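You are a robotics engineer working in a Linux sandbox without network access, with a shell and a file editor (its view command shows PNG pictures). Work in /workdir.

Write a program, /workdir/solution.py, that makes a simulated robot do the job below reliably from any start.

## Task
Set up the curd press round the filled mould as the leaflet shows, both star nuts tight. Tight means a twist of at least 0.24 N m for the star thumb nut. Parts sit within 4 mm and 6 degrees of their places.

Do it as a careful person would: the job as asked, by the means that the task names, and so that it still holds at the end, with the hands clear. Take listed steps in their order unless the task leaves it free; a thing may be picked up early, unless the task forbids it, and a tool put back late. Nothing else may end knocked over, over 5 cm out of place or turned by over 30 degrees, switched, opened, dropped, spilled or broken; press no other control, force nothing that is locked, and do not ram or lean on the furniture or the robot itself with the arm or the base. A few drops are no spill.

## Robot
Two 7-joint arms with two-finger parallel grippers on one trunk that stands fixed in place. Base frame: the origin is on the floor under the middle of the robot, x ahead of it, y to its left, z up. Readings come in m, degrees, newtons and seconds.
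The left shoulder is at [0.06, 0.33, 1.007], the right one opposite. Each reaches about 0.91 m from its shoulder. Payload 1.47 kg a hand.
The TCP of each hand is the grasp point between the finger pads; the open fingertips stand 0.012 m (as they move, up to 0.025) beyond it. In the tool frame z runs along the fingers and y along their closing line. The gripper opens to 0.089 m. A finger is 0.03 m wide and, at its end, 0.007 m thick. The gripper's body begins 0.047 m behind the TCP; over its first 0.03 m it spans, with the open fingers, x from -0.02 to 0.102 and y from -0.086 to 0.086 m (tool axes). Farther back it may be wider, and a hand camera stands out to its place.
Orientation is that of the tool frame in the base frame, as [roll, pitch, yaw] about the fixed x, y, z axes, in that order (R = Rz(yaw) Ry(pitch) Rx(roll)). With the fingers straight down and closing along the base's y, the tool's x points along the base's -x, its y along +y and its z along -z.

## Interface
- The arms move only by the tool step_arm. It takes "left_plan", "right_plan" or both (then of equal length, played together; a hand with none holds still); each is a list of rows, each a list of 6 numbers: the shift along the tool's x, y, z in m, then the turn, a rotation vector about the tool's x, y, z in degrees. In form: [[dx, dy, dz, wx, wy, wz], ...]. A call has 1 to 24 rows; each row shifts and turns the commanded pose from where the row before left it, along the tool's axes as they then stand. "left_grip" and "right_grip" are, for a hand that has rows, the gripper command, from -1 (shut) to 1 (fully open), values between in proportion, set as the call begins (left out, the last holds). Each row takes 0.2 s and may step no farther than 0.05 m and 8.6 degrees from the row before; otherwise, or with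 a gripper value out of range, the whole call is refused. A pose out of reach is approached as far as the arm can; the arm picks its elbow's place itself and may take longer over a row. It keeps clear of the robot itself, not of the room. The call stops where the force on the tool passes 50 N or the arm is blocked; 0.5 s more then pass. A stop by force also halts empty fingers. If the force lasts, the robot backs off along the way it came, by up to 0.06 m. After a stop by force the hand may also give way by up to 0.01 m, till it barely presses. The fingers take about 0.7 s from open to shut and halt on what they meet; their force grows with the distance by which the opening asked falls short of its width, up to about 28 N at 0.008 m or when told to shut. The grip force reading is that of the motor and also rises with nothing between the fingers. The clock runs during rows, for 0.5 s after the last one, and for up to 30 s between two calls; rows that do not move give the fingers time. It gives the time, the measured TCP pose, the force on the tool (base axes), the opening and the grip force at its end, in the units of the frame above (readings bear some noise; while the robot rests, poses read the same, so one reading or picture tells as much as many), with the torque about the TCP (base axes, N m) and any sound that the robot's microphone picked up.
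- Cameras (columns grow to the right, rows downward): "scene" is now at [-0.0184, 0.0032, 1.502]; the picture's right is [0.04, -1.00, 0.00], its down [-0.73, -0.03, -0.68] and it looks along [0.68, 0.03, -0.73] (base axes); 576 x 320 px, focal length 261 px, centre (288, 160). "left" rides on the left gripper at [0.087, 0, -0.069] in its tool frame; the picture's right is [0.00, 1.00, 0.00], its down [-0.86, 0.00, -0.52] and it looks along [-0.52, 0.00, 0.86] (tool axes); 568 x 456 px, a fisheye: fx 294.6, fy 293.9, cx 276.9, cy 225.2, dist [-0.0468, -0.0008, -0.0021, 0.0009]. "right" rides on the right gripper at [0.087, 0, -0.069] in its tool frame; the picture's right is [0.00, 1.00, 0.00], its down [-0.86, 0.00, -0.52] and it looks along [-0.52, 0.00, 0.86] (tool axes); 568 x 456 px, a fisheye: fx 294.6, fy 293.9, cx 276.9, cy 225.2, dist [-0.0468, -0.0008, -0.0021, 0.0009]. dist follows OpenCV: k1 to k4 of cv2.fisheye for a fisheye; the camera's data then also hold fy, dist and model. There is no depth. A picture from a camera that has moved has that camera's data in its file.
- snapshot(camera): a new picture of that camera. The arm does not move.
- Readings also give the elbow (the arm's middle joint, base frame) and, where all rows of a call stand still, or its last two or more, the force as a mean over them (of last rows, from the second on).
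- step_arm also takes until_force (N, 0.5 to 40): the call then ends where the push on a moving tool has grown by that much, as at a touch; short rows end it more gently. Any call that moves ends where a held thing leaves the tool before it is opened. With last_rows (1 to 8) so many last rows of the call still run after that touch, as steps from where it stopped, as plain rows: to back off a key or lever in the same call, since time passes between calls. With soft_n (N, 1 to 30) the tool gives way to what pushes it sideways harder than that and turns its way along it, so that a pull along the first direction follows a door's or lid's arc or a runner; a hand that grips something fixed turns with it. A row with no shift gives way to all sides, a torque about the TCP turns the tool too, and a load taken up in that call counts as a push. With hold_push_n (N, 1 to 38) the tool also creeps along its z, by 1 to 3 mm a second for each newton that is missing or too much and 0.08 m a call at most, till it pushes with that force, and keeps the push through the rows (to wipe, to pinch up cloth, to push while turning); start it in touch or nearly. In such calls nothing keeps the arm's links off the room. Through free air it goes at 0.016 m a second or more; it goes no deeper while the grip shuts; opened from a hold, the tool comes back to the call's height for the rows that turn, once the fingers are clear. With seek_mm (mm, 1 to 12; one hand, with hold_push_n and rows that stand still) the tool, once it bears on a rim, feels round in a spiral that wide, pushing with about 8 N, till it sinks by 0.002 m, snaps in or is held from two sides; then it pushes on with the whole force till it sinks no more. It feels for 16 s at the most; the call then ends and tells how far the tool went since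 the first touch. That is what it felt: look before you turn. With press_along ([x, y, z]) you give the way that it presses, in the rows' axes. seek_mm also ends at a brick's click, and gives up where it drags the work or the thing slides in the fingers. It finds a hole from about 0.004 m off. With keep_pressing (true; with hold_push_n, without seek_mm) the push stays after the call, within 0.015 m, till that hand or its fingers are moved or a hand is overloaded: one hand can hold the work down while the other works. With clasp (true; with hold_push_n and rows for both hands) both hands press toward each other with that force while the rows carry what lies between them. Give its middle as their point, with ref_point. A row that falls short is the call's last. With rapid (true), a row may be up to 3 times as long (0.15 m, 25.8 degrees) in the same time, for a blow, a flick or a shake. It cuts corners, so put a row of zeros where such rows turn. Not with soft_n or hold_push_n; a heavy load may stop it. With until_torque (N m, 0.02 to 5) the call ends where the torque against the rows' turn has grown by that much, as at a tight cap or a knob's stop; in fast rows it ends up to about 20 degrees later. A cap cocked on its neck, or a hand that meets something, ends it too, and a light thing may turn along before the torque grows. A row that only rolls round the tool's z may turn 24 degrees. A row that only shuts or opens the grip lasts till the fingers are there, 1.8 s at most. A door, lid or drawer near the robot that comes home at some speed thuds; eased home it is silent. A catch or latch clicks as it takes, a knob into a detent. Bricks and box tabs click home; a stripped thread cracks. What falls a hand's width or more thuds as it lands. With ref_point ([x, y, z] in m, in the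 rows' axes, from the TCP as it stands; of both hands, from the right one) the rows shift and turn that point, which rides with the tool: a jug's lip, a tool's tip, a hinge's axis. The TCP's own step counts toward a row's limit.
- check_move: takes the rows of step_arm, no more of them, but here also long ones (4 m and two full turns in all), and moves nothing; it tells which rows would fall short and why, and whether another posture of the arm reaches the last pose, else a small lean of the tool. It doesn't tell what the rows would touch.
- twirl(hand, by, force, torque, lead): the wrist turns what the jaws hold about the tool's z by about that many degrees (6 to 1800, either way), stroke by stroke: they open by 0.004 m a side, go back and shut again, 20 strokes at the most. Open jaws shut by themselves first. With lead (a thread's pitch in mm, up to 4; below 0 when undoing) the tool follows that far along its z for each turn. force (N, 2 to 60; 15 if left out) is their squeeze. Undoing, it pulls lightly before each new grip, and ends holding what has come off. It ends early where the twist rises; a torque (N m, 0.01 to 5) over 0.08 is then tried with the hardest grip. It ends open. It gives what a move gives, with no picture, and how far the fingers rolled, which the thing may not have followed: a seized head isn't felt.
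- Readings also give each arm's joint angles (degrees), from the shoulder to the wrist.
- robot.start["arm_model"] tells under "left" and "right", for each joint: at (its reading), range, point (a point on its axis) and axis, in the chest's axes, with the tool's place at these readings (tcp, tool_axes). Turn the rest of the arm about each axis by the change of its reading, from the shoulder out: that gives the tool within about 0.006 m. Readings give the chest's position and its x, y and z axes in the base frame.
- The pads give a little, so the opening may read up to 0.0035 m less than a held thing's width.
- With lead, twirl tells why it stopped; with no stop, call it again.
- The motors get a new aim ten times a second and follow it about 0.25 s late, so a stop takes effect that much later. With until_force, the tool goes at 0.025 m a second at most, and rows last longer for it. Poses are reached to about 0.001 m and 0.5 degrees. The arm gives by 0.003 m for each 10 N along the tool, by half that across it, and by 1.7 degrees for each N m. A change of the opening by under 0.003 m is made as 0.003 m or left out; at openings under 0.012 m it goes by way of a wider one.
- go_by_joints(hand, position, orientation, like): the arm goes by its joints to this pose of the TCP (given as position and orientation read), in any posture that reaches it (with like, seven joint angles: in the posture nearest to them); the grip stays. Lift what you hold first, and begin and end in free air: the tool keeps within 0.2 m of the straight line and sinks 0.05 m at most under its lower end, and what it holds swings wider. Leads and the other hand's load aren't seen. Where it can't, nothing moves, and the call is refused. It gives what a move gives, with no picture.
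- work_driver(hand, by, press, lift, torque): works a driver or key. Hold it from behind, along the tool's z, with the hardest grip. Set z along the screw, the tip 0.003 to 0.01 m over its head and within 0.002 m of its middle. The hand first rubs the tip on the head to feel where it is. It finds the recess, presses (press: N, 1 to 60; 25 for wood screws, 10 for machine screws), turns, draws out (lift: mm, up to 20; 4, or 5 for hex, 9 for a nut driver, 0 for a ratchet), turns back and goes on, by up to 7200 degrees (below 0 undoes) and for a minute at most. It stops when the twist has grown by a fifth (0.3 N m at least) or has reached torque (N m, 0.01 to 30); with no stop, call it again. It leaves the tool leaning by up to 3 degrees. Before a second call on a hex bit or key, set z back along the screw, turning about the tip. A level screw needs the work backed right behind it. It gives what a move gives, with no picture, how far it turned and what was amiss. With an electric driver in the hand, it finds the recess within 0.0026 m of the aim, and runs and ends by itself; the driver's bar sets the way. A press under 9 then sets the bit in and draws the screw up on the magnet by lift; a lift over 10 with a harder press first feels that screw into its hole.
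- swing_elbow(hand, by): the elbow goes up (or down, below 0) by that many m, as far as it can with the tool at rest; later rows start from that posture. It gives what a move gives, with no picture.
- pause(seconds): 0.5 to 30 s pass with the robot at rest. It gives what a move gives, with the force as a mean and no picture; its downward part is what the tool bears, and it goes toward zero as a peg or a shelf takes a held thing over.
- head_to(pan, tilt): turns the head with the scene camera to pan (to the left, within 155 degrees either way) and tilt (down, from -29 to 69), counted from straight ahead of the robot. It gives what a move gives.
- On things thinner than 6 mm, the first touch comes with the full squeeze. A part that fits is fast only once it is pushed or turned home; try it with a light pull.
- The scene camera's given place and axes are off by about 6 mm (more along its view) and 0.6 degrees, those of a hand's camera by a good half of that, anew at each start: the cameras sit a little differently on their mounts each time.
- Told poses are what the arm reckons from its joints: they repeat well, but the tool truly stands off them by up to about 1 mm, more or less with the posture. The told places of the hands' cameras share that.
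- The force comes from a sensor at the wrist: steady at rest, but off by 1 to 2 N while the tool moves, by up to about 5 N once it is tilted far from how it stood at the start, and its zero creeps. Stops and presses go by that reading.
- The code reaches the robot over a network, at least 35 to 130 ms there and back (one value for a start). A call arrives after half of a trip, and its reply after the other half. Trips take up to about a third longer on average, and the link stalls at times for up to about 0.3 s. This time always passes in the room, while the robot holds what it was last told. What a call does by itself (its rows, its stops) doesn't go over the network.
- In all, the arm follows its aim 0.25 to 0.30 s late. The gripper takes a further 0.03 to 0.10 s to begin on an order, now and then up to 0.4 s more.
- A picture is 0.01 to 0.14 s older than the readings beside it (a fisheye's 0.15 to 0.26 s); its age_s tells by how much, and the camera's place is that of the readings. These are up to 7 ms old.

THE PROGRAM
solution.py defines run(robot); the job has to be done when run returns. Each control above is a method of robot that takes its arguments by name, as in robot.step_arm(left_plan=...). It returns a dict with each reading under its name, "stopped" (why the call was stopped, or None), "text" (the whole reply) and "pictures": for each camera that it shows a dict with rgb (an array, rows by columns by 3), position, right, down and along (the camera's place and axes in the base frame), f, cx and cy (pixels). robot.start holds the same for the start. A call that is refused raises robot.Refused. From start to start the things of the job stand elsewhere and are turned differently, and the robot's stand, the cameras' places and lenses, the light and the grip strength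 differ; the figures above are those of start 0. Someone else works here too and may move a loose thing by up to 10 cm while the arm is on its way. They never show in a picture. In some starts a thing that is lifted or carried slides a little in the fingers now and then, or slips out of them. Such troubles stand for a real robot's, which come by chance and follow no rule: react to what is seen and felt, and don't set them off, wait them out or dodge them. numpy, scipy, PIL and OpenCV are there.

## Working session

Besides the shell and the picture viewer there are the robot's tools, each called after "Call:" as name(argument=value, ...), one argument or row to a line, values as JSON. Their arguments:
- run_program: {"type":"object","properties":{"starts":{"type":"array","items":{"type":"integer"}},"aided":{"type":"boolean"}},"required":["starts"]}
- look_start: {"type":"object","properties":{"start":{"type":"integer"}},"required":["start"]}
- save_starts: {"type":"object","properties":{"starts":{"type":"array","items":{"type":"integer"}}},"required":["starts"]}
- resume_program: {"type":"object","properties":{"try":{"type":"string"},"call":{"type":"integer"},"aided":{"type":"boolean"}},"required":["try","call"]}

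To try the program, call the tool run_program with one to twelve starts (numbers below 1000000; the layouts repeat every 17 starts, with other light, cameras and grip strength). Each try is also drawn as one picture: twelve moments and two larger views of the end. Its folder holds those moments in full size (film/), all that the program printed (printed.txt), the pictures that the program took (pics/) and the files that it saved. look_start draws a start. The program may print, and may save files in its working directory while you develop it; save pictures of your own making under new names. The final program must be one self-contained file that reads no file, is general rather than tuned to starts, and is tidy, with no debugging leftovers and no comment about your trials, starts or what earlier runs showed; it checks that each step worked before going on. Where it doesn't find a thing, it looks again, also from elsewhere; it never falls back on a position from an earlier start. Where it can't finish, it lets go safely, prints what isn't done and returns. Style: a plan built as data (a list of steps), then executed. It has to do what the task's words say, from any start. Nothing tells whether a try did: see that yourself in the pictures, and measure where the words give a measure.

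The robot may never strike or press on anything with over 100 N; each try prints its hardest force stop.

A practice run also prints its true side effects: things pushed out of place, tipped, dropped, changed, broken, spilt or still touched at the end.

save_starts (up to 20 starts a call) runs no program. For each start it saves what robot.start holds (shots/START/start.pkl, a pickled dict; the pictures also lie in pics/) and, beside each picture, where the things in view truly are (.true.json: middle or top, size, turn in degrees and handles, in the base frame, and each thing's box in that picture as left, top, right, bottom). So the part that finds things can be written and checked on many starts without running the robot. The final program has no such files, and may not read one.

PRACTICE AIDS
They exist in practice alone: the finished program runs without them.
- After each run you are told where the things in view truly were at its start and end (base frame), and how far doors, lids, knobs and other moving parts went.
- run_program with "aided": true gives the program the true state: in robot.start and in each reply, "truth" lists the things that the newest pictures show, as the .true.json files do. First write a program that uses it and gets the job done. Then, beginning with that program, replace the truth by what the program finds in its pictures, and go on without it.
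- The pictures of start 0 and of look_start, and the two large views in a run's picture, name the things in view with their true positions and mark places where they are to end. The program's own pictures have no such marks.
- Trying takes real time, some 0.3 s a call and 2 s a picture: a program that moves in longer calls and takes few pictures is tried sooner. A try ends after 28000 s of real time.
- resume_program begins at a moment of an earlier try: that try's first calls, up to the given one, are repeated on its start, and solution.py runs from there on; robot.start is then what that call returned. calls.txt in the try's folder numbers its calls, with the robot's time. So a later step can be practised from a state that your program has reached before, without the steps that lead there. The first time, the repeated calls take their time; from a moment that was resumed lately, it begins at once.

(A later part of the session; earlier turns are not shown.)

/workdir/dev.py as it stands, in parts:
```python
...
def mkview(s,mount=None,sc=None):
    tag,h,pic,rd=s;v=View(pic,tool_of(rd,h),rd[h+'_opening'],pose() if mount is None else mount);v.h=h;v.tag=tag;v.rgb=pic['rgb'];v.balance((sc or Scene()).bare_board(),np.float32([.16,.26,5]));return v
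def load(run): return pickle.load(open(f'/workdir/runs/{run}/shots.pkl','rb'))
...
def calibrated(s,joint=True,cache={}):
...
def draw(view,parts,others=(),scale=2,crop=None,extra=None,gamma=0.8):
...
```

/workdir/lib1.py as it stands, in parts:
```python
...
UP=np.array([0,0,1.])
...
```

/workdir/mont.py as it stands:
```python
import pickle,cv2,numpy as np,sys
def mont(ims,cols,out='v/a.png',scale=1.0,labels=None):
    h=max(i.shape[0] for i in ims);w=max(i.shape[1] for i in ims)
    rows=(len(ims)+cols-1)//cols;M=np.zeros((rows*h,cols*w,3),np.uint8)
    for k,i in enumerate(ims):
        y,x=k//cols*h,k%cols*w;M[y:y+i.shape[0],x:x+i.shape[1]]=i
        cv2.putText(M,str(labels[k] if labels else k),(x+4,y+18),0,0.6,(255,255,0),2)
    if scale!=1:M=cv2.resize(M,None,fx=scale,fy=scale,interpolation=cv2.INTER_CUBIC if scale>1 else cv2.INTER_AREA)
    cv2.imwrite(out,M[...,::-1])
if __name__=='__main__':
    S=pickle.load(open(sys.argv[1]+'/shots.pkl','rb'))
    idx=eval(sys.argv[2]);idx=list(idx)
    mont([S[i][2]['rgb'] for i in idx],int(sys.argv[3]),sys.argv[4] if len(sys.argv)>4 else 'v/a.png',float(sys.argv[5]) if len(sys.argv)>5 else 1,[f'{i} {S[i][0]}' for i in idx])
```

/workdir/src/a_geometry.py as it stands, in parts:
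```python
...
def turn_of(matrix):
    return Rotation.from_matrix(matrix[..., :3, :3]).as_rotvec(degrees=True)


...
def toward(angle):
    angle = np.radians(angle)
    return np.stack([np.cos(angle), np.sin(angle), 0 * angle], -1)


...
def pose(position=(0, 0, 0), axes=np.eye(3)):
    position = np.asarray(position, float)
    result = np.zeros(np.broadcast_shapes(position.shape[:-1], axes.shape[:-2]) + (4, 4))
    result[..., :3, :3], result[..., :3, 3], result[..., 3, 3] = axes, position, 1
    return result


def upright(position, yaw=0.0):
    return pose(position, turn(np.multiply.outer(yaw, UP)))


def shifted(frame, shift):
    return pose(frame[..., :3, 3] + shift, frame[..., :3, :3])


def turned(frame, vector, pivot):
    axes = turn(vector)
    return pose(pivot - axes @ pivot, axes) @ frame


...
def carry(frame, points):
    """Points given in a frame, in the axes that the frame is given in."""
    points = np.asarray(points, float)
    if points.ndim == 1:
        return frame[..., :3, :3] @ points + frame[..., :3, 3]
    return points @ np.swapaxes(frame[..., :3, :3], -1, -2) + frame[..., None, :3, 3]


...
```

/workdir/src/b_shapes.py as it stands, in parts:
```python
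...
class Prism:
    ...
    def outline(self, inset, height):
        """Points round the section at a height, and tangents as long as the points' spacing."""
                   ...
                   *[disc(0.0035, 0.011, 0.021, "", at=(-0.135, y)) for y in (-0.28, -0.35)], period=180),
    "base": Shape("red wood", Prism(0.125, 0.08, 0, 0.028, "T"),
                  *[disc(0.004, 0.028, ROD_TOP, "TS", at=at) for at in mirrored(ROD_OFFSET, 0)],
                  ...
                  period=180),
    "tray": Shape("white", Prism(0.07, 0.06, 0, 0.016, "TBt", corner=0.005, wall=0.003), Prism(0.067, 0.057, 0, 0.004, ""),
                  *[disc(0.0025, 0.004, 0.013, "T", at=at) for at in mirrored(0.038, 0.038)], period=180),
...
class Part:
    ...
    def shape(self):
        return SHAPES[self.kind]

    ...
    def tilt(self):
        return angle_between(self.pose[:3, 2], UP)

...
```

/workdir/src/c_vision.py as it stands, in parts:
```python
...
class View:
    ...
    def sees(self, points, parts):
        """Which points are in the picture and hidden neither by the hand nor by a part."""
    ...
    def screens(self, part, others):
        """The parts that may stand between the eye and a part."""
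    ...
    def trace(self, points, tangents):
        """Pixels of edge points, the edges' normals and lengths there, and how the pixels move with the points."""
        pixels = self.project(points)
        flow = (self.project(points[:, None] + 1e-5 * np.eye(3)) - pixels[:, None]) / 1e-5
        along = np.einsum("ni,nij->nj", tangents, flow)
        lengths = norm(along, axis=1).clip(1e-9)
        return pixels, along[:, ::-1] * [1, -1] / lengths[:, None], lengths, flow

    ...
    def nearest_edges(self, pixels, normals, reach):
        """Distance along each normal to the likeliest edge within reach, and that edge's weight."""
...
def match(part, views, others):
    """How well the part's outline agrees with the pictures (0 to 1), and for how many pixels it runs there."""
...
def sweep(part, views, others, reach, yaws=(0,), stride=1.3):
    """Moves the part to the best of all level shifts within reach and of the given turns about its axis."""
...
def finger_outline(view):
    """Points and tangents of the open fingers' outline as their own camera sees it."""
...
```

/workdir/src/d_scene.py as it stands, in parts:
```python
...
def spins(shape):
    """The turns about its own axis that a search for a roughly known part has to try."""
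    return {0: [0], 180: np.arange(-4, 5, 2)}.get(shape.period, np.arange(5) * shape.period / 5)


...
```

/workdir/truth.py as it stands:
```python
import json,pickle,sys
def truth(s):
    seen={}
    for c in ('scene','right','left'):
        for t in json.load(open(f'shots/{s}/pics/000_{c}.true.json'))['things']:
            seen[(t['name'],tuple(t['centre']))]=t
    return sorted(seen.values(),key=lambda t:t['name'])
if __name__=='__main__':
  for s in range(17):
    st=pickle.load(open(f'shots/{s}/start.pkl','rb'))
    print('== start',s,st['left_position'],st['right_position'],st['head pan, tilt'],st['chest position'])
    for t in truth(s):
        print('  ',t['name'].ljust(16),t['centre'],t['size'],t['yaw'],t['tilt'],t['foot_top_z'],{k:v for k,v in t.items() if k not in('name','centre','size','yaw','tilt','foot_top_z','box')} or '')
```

```bash
cd /workdir && cat >> dev.py <<'E'

def resid(view,part,others):
    """mean outward residual (mm) of each ring of the part"""
    out=[]
    for n,pr in enumerate(part.shape.prisms):
        for e in pr.edges:
            if e=='S': continue
            P,T=pr.outline(pr.wall if e in 'tb' else 0,pr.top if e in 'Tt' else pr.bottom)
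            P,T=carry(part.pose,P),T@part.pose[:3,:3].T;ok=view.sees(P,[part,*view.screens(part,others)])
            if ok.sum()<4: continue
            P,T=P[ok],T[ok];px,nr,L,fl=view.trace(P,T);miss,w=view.nearest_edges(px,nr,3)
            o=np.cross(T,part.pose[:3,2]);o/=norm(o,axis=1,keepdims=True);g=np.einsum('ni,nij,nj->n',o,fl,nr)*1e-3
            out.append(f'{n}{e}:{(w*g*miss).sum()/(w*g*g).sum():+.2f}({w.mean():.1f})')
    return ' '.join(out)
E
cat > q.py <<'E'
from dev import *
V,M=calibrated(12);S=load('009_start12');S2=load('011_start12')
base=Part('base',upright([0.617,-0.061,0.761],-97));ims=[]
def mk(S,i): return mkview(S[i],M[S[i][1]][0])
def at(k,z,v,others,ref):
    p=Part(k,shifted(ref.pose,UP*(z-ref.pose[2,3])));sweep(p,[v],others,0.004);fit([p],[v],others,LEVEL);print(k,(p.pose[:3,3]-base.pose[:3,3])*1e3,round(match(p,[v],others)[0],2),resid(v,p,others));return p
v=mk(S,2);tray=Part('tray',shifted(base.pose,UP*0.028));fit([base],[v],[tray],LEVEL);print(base.pose[:3,3],resid(v,base,[tray]));tray=at('tray',0.789,v,[base],base)
ims.append(draw(v,[base,tray],[base,tray],2)[:760])
v=mk(S,5);stand=at('stand',0.793,v,[base,tray],tray)
v=mk(S,9);mould=at('mould',0.8005,v,[base,tray,stand],stand);A=[base,tray,stand,mould];ims.append(draw(v,A,A,2)[:760])
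mont(ims,2,'v/a.png',0.85)
v=mk(S2,3);fo=at('follower',0.844,v,A,mould);print(resid(v,mould,A+[fo]))
v=mk(S2,7);bl=at('block',0.854,v,A+[fo],fo)
E
python3 q.py
```

```text
[ 0.6166 -0.0603  0.761 ] 0T:-0.32(0.7) 3T:-0.41(0.7) 4T:+0.26(0.9) 7T:-0.32(0.7) 8T:-0.28(0.8) 9T:-0.64(1.0) 11T:+0.16(0.7) 12T:-2.68(1.0)
tray [-0.893   0.3122 28.    ] 0.77 0T:-0.56(1.0) 0B:-0.41(0.7) 0t:+0.29(1.0) 3T:-0.33(0.5) 4T:+0.35(1.0) 5T:-0.74(0.8)
stand [-0.973  -0.5949 32.    ] 0.72 0T:-0.10(1.0) 0B:+0.07(0.9) 0t:-0.20(0.9) 1T:+0.34(0.6)
mould [ 4.3466 -0.9304 39.5   ] 0.9 0T:+0.04(1.0) 0t:-0.35(0.9) 1T:-0.16(1.0)
follower [ 2.0398 -0.4144 83.    ] 0.73 0T:-0.10(1.0) 0B:-0.36(1.0) 1T:-0.12(0.8) 1B:-0.78(0.9)
0T:+0.11(0.7) 0t:+0.31(1.0) 1T:+0.01(1.0)
block [ 1.3385  0.2432 93.    ] 0.82 0B:-0.34(0.9) 1T:+0.03(1.0)
```

View /workdir/v/a.png

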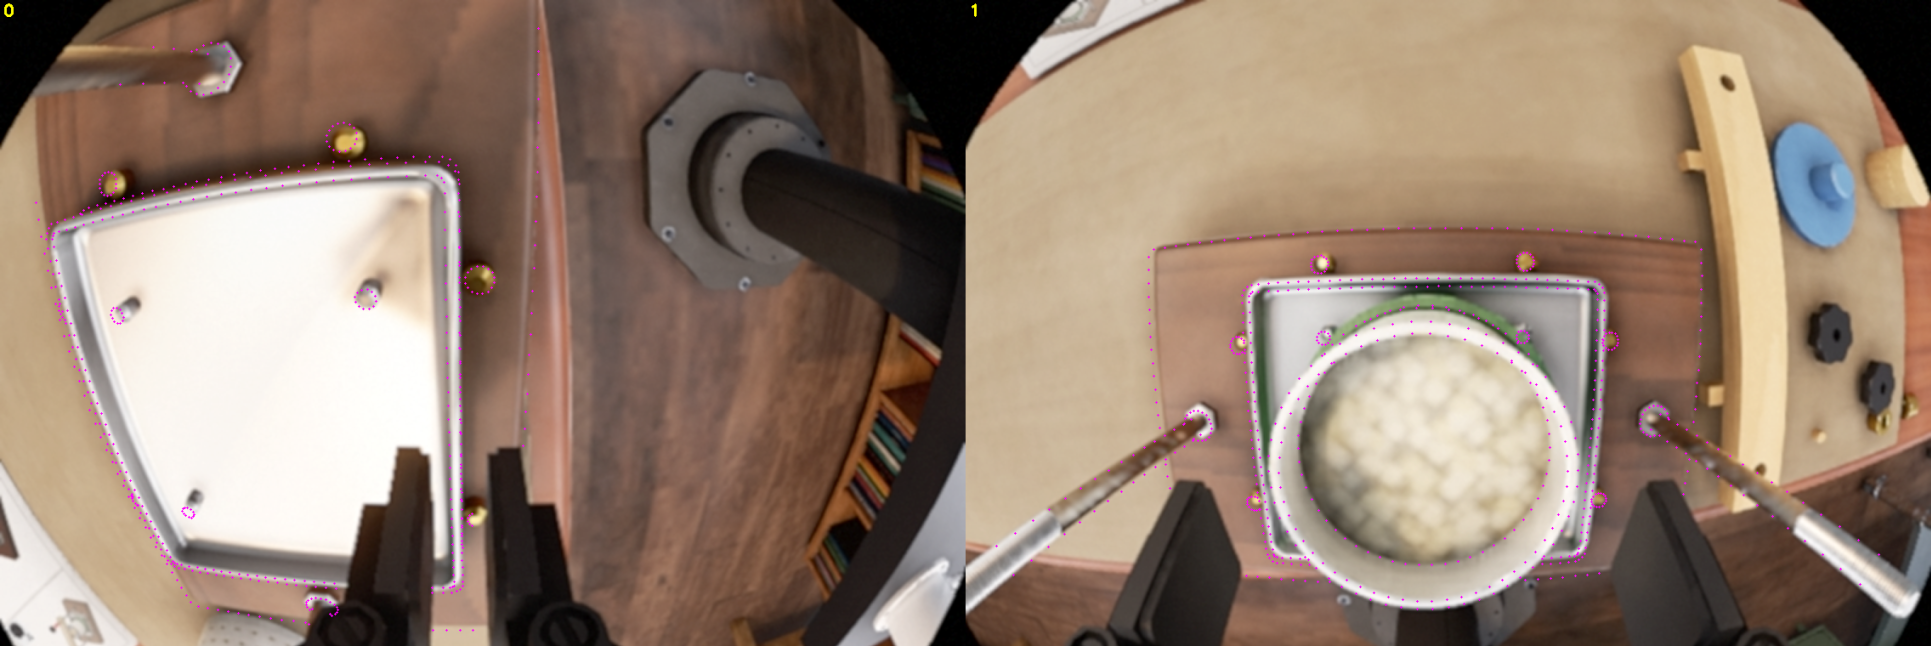

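```bash
cd /workdir && grep -n -i -E "mould|stand|tray" runs/009_start12/printed.txt | cut -c1-200 | head -20; cat > q.py <<'E'
from dev import *
V,M=calibrated(12);S=load('009_start12');S2=load('011_start12')
for h in M: print(h,M[h][0][:3,3]*1e3,turn_of(M[h][0]))
B=upright([0.617,-0.061,0.761],-97)
def mk(S,i): return mkview(S[i],M[S[i][1]][0])
Z=(0.01,0.01,0.004,0,0,5)
H=dict(base=0,tray=0.028,stand=0.032,mould=0.0395,follower=0.083,block=0.093)
for S_,i,n in((S,2,2),(S,5,3),(S,9,4),(S2,3,5),(S2,7,6),(S2,1,4),(S2,5,5)):
    v=mk(S_,i);A=[Part(k,shifted(B,UP*z)) for k,z in list(H.items())[:n]]
    for p in A:
        if len(v.outline(p,A)[0])<20: continue
        z=p.pose[2,3];sweep(p,[v],A,0.005);fit([p],[v],A,Z);print(i,v.h,p.kind,((p.pose[:3,3]-[0.617,-0.061,z])*1e3).round(1),round(match(p,[v],A)[0],2),resid(v,p,A))
E
python3 q.py
```

```text
2:tray l [0.5441 0.2255 0.7918] F [-0.6, 0.1, 0.4] T [-0.13, -0.06, -0.04] w 0.0028 t 17.4 
5:stand l [0.6838 0.3842 0.7982] F [0.0, 0.5, 0.4] T [-0.03, 0.05, 0.0] w 0.0081 t 44.4 
7:mould l [0.7163 0.1434 0.8162] F [-0.1, -0.5, 2.0] T [0.11, -0.05, -0.01] w 0.0849 t 82.5 
right [2.9684 0.5348 0.2929] [-0.1453 -0.1105 -0.4021]
left [ 1.9857  1.018  12.8391] [0.4415 0.7707 0.1964]
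2 left base [-2.9  2.1  0.5] 0.45 0T:-0.11(0.6) 3T:-0.31(1.0) 4T:-0.16(1.0) 6T:-0.13(0.9) 7T:-0.40(1.0) 8T:-0.02(1.0) 11T:+0.44(0.3)
2 left tray [-1.2  2.1 -1.6] 0.88 0T:-0.05(1.0) 0t:+0.15(1.0) 3T:-0.58(0.8) 4T:-0.10(1.0) 5T:-0.27(0.9)
5 left base [-2.9 -0.  -0.6] 0.49 0T:-0.02(0.8) 4T:+0.02(0.7) 7T:+0.26(0.4) 8T:+0.20(0.8) 11T:-0.47(0.6)
5 left tray [-1.1  2.5 -1.5] 0.92 0T:+0.13(1.0) 0t:+0.09(1.0) 2T:-0.40(0.9) 4T:-0.40(0.8) 5T:-0.00(1.0)
5 left stand [-1.2  0.3 -1.3] 0.79 0T:+0.06(1.0) 0B:+0.03(0.9) 0t:-0.20(0.9) 1T:-0.81(0.9)
9 left base [-0.1 -0.2 -2.8] 0.74 0T:+0.11(0.9) 3T:+0.05(1.0) 4T:+0.42(1.0) 5T:-1.12(1.0) 6T:-1.06(1.0) 7T:-0.57(1.0) 8T:-0.92(0.9) 10T:-1.21(1.0) 12T:-0.21(1.0)
9 left tray [ 0.4 -0.4 -1. ] 0.91 0T:-0.28(1.0) 0t:+0.07(1.0) 3T:-0.31(1.0) 5T:+0.33(0.8)
9 left stand [-3.1  0.8 -0.9] 0.83 0T:+0.45(0.9) 0B:-0.14(1.0)
9 left mould [ 3.9 -0.2 -0.4] 0.91 0T:+0.15(1.0) 0B:+0.28(1.0) 0t:-0.22(0.9) 1T:-0.04(1.0)
3 right base [ 0.3  2.8 -1.6] 0.77 0T:+0.03(0.9) 1T:-0.01(1.0) 2T:-0.21(0.9) 3T:+0.09(1.0) 4T:+0.24(1.0) 5T:-0.33(1.0) 6T:-0.93(1.0) 7T:-1.26(0.9) 8T:-0.10(0.8) 10T:-0.73(1.0) 12T:-0.38(1.0)
3 right tray [ 0.7  2.6 -0.2] 0.8 0T:-0.22(1.0) 0B:-0.21(0.8) 0t:-0.19(1.0) 3T:-0.30(1.0) 5T:-0.02(0.8)
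3 right stand [-1.3  3.8  0.2] 0.76 0T:-0.11(1.0) 0B:+0.11(1.0) 0t:+0.37(0.9) 1T:+0.66(1.0)
3 right mould [ 1.1  1.8 -0.4] 0.93 0T:+0.25(1.0) 0t:-0.29(1.0) 1T:-0.40(1.0)
3 right follower [ 0.3  0.5 -1.7] 0.75 0T:+0.23(0.9) 1T:+0.04(0.8) 1B:-0.51(0.9)
7 right base [-0.1  3.2 -1.5] 0.73 0T:-0.03(0.9) 1T:+0.13(1.0) 2T:+0.10(0.9) 3T:+0.04(1.0) 4T:+0.06(0.9) 5T:-0.94(1.0) 6T:-1.12(1.0) 7T:-1.21(0.9) 8T:-0.76(0.9) 10T:-1.46(1.0) 12T:-0.35(1.0)
7 right tray [ 0.5  2.8 -0.3] 0.78 0T:-0.22(1.0) 0B:-1.68(0.9) 0t:+0.06(1.0) 3T:-0.38(1.0) 5T:+0.36(0.9)
7 right stand [-2.   0.9 -2.5] 0.74 0T:-0.43(1.0) 0t:+0.68(0.9)
7 right mould [1.4 1.1 0.2] 0.92 0T:+0.16(0.9) 0t:-0.25(1.0) 1T:-0.05(1.0)
7 right follower [ 1.6  0.3 -1.4] 0.7 0T:+0.27(0.9)
7 right block [ 0.6  1.  -0.7] 0.83 0B:-0.24(0.9) 1T:+0.10(1.0)
1 right base [ 0.1  3.1 -1.7] 0.78 0T:-0.10(0.9) 1T:-0.13(0.9) 2T:-0.35(0.9) 3T:+0.01(1.0) 4T:+0.04(1.0) 5T:-0.51(1.0) 6T:-0.70(1.0) 7T:-1.11(1.0) 8T:-0.40(0.8) 10T:-0.79(1.0) 12T:-0.17(1.0)
1 right tray [ 0.1  2.7 -0.3] 0.77 0T:-0.14(1.0) 0B:-0.32(0.8) 0t:-0.02(1.0) 3T:-0.17(1.0) 5T:-0.26(1.0)
1 right stand [ 2.3  2.4 -1.4] 0.78 0T:+0.03(0.9) 0t:+0.06(1.0) 1T:+0.53(0.7)
1 right mould [3.9 2.5 1.7] 0.5 0T:+0.01(0.7) 0B:+0.15(1.0) 0t:+0.02(0.8) 1T:+0.63(0.3)
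5 right base [-0.   3.1 -1.7] 0.74 0T:-0.04(0.9) 1T:-0.01(0.9) 2T:+0.06(0.9) 3T:+0.11(1.0) 4T:+0.39(0.9) 5T:-0.50(1.0) 6T:-0.87(1.0) 7T:-1.84(1.0) 8T:-1.10(0.9) 10T:-0.82(1.0) 12T:-0.32(1.0)
5 right tray [ 0.4  2.9 -0.3] 0.8 0T:-0.22(1.0) 0B:-0.95(0.9) 0t:-0.03(1.0) 3T:-0.33(1.0) 5T:+0.27(0.9)
5 right stand [ 2.2  2.4 -0.5] 0.77 0T:+0.24(0.9) 0B:+0.07(0.8) 0t:-0.40(1.0) 1T:+0.04(1.0)
5 right mould [ 1.2  2.1 -0.1] 0.7 0T:+0.14(0.8) 0B:+0.16(1.0) 0t:-0.21(0.9) 1T:-0.77(1.0)
5 right follower [-0.   0.7 -1.4] 0.33 0T:+0.09(0.7) 1T:+0.13(0.1) 1B:-0.06(0.7)
```

```bash
cd /workdir && sed -n 1,14p runs/009_start12/printed.txt | cut -c1-250; ls runs/009_start12 runs/009_start12/pics | head -30; cat > q.py <<'E'
from dev import *
ims=[]
for s,h in((12,'left'),(12,'right'),(4,'right'),(11,'left')):
    V,M=calibrated(s);vs=[v for v in V if v.h==h];f=copy.copy(vs[0]);f.rgb=np.max([v.rgb for v in vs],0)
    ims.append(draw(f,[],[],3,extra=finger_outline(f)[0],gamma=0.5)[780:1230,250:1450]);print(s,h,M[h][0][:3,3]*1e3,turn_of(M[h][0]))
mont(ims,2,'v/a.png',0.8)
E
python3 q.py
```

```text
[ 0.617 -0.061  0.   ] -97.0 [-0.1219 -0.9925  0.    ] [ 0.9925 -0.1219  0.    ]
tray l [0.5441 0.2255 0.7918] F [-0.6, 0.1, 0.4] T [-0.13, -0.06, -0.04] w 0.0028 t 17.4 
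0.5996196705064873
touch l [ 0.5589 -0.0536  0.8194] F [-0.2, 0.3, 0.1] T [-0.04, -0.03, 0.0] w 0.0028 t 31.0 stopped in row 5 (left hand): the force on the tool changed by as much as was asked; the commanded pose now lies on the row's line, as far along as th
stand l [0.6838 0.3842 0.7982] F [0.0, 0.5, 0.4] T [-0.03, 0.05, 0.0] w 0.0081 t 44.4 
touch l [ 0.5719 -0.0556  0.8327] F [-0.1, -0.1, -0.5] T [0.04, 0.0, 0.0] w 0.0081 t 62.4 stopped in row 5 (left hand): the force on the tool changed by as much as was asked; the commanded pose now lies on the row's line, as far along as th
mould l [0.7163 0.1434 0.8162] F [-0.1, -0.5, 2.0] T [0.11, -0.05, -0.01] w 0.0849 t 82.5 
touch l [ 0.617  -0.0606  0.8638] F [-0.1, -0.2, -4.0] T [0.03, -0.05, 0.01] w 0.0849 t 98.8 stopped in row 3 (left hand): the force on the tool changed by as much as was asked; the commanded pose now lies on the row's line, as far along as th
follower r [ 0.7203 -0.3056  0.8036] F [-0.1, -0.3, 0.0] T [0.03, -0.01, 0.0] w 0.0 t 115.0 
touch r [ 0.6174 -0.0609  0.8684] F [-0.2, -0.2, 1.0] T [0.03, -0.02, 0.01] w 0.0 t 131.3 stopped in row 17 (right hand): the force on the tool changed by as much as was asked; the commanded pose now lies on the row's line, as far along as 
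block r [ 0.7335 -0.3941  0.8064] F [-0.1, -0.2, 0.3] T [0.03, -0.02, 0.01] w 0.0415 t 146.0 
touch r [ 0.6177 -0.0605  0.8895] F [-0.3, 0.6, 0.9] T [-0.06, -0.08, 0.0] w 0.0415 t 163.9 stopped in row 17 (right hand): the force on the tool changed by as much as was asked; the commanded pose now lies on the row's line, as far along as 
bar r [ 0.664  -0.2282  0.8041] F [-1.0, 0.5, 4.8] T [0.1, 0.2, -0.01] w 0.0319 t 177.9 
touch r [ 0.6174 -0.0609  0.9198] F [0.0, -0.1, -0.4] T [0.02, 0.01, 0.0] w 0.0319 t 196.7 
runs/009_start12:
calls.txt
film
film.png
pics
printed.txt
shots.pkl
solution.py

runs/009_start12/pics:
000_left.json
000_left.png
000_right.json
000_right.png
000_scene.json
000_scene.png
013_left.json
013_left.png
022_left.json
022_left.png
028_left.json
028_left.png
036_left.json
036_left.png
050_left.json
050_left.png
056_left.json
056_left.png
069_left.json
069_left.png
12 left [ 1.9857  1.018  12.8391] [0.4415 0.7707 0.1964]
12 right [2.9684 0.5348 0.2929] [-0.1453 -0.1105 -0.4021]
4 right [-2.1865  3.4823  1.8172] [ 0.9294 -0.2653  0.0191]
11 left [0.0883 0.0162 1.4107] [-0.0698  0.3048 -0.1592]
```

View /workdir/v/a.png

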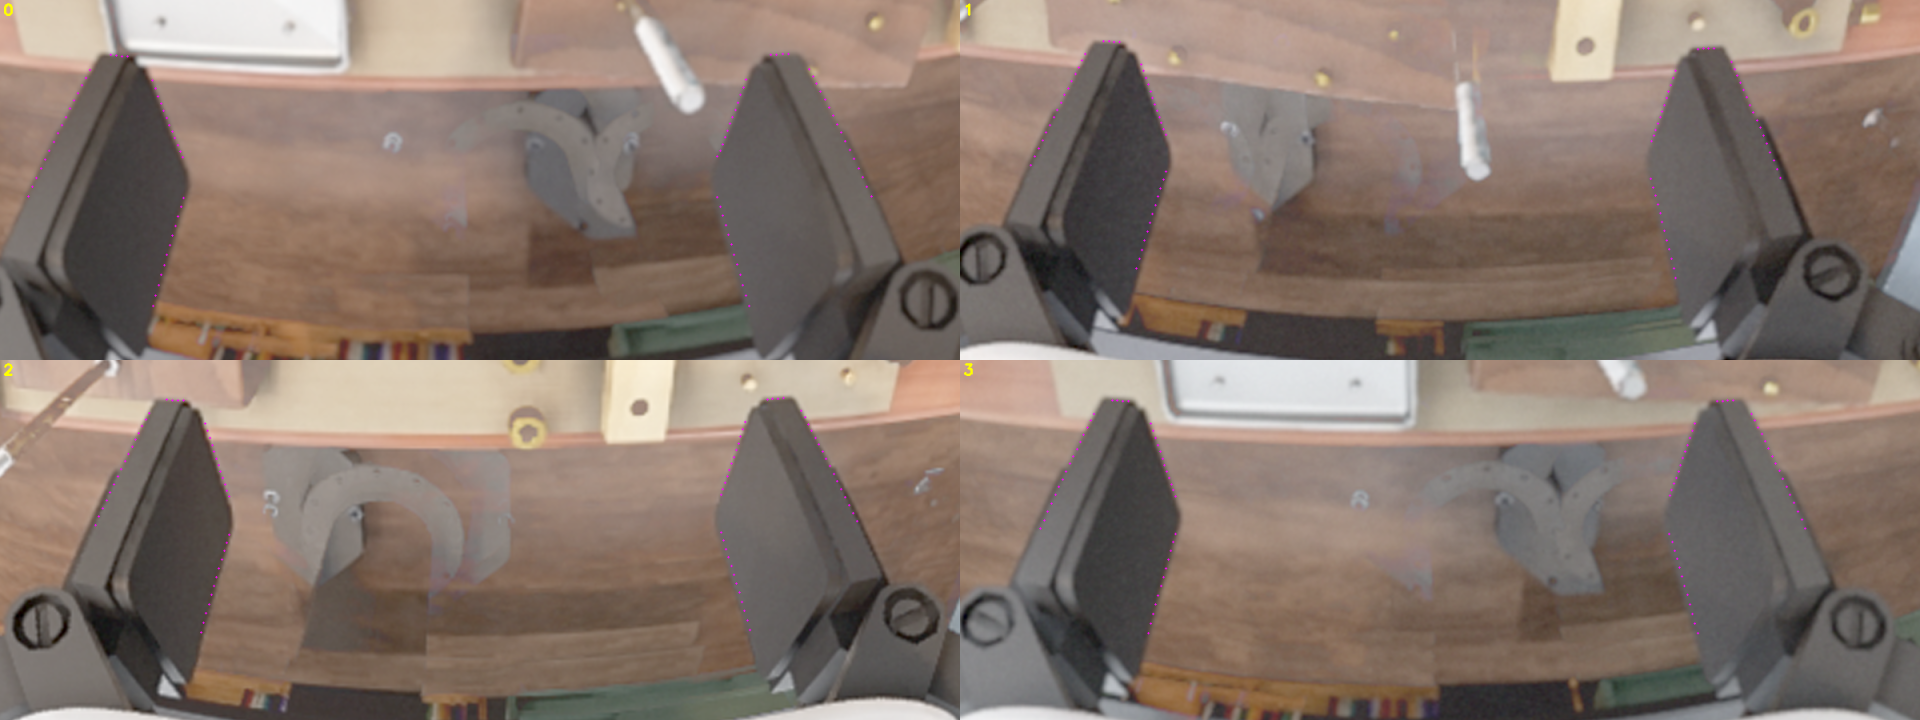

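```bash
cd /workdir && sed -i 's/Prism(0.125, 0.08, 0, 0.028, "T")/Prism(0.1243, 0.0794, 0, 0.028, "T")/; s/Prism(0.07, 0.06, 0, 0.016, "TBt", corner=0.005, wall=0.003)/Prism(0.0697, 0.0597, 0, 0.016, "TBt", corner=0.005, wall=0.0027)/' src/b_shapes.py && cat > q.py <<'E'
from dev import *
V,M=calibrated(12);S1=load('011_start12');S2=load('012_start12');S4=load('014_start12');ims=[]
def mk(S,i): return mkview(S[i],M[S[i][1]][0])
def held(S,i,k,G,h,yaw=0):
    v=mk(S,i);p=Part(k,upright(carry(v.tool,np.array(G))-UP*h,yaw));p0=p.pose.copy();sweep(p,[v],[],0.005,spins(p.shape));fit([p],[v],[],(0.003,0.003,0.003,3,3,3))
    print(i,k,((p.pose-p0)[:3,3]*1e3).round(1),'tilt',p.tilt.round(1),round(match(p,[v],[])[0],2),resid(v,p,[]))
    ims.append(cv2.resize(draw(v,[p],[],4,(None,min(170,1.5*p.shape.bound*290/norm(v.eye-p.middle))),gamma=0.6),(440,440)))
held(S1,0,'follower',(0,0,0.025),0.0175);held(S1,4,'block',(0,0,0.02),0.025);held(S1,8,'bar',(0,0,0.023),0.008);held(S1,12,'collar',(0,0,0.025),0.003)
held(S2,2,'nut',(0,0,0.022),0.006);held(S4,2,'collar',(0.006,0,0.022),0.007);held(S4,6,'nut',(-0.004,0,0.0185),0.012);held(S4,7,'nut',(-0.004,0,0.0185),0.012)
mont(ims,4,'v/a.png')
V,M=calibrated(9);S=load('006_start9');vs=[mk(S,i) for i in(0,1)];p=Part('block',turned(upright([0.6707,-0.5541,0.771-0.021]),90*toward(-8),np.array([0.6707,-0.5541,0.771])))
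sweep(p,vs,[],0.004);fit([p],vs,[],FREE);print(p.middle,p.pose[:3,2],resid(vs[1],p,[]))
E
python3 q.py
```

```text
0 follower [-2.8  0.8 -1.2] tilt 0.9 0.69 0T:+0.21(0.9) 0B:-0.13(0.9) 1T:-0.83(0.9) 1B:+0.05(0.7)
4 block [ 0.2  0.7 -3.3] tilt 0.6 0.68 0B:-0.03(0.8) 1T:-0.00(0.9)
8 bar [1.1 0.1 3.4] tilt 0.5 0.95 0T:+0.02(1.0) 2T:-0.38(1.0)
12 collar [ 5.8  2.6 -0. ] tilt 0.6 0.53 0T:+0.39(0.8) 0B:+0.96(0.9) 0t:+0.22(1.0)
2 nut [-1.8  4.4 -3.6] tilt 1.2 0.87 1T:-0.02(0.9) 1B:-0.00(1.0) 3T:+0.86(1.0)
2 collar [-0.3 -0.8  4.5] tilt 0.3 0.87 0T:-0.05(1.0) 0B:+0.02(0.9) 0t:+0.26(1.0) 0b:-0.06(1.0)
6 nut [ 2.9  0.7 -3.4] tilt 2.2 0.79 1T:-0.03(0.9) 1B:+0.32(1.0) 3T:+0.08(1.0)
7 nut [ 2.5  0.8 -2.7] tilt 2.1 0.63 1T:-0.14(0.9) 1B:+0.19(1.0) 3T:-0.14(0.8)
[ 0.6704 -0.5563  0.7721] [-0.137  -0.9906  0.003 ] 0B:-0.20(0.9) 0b:+0.58(0.8) 1T:-0.76(1.0)
```

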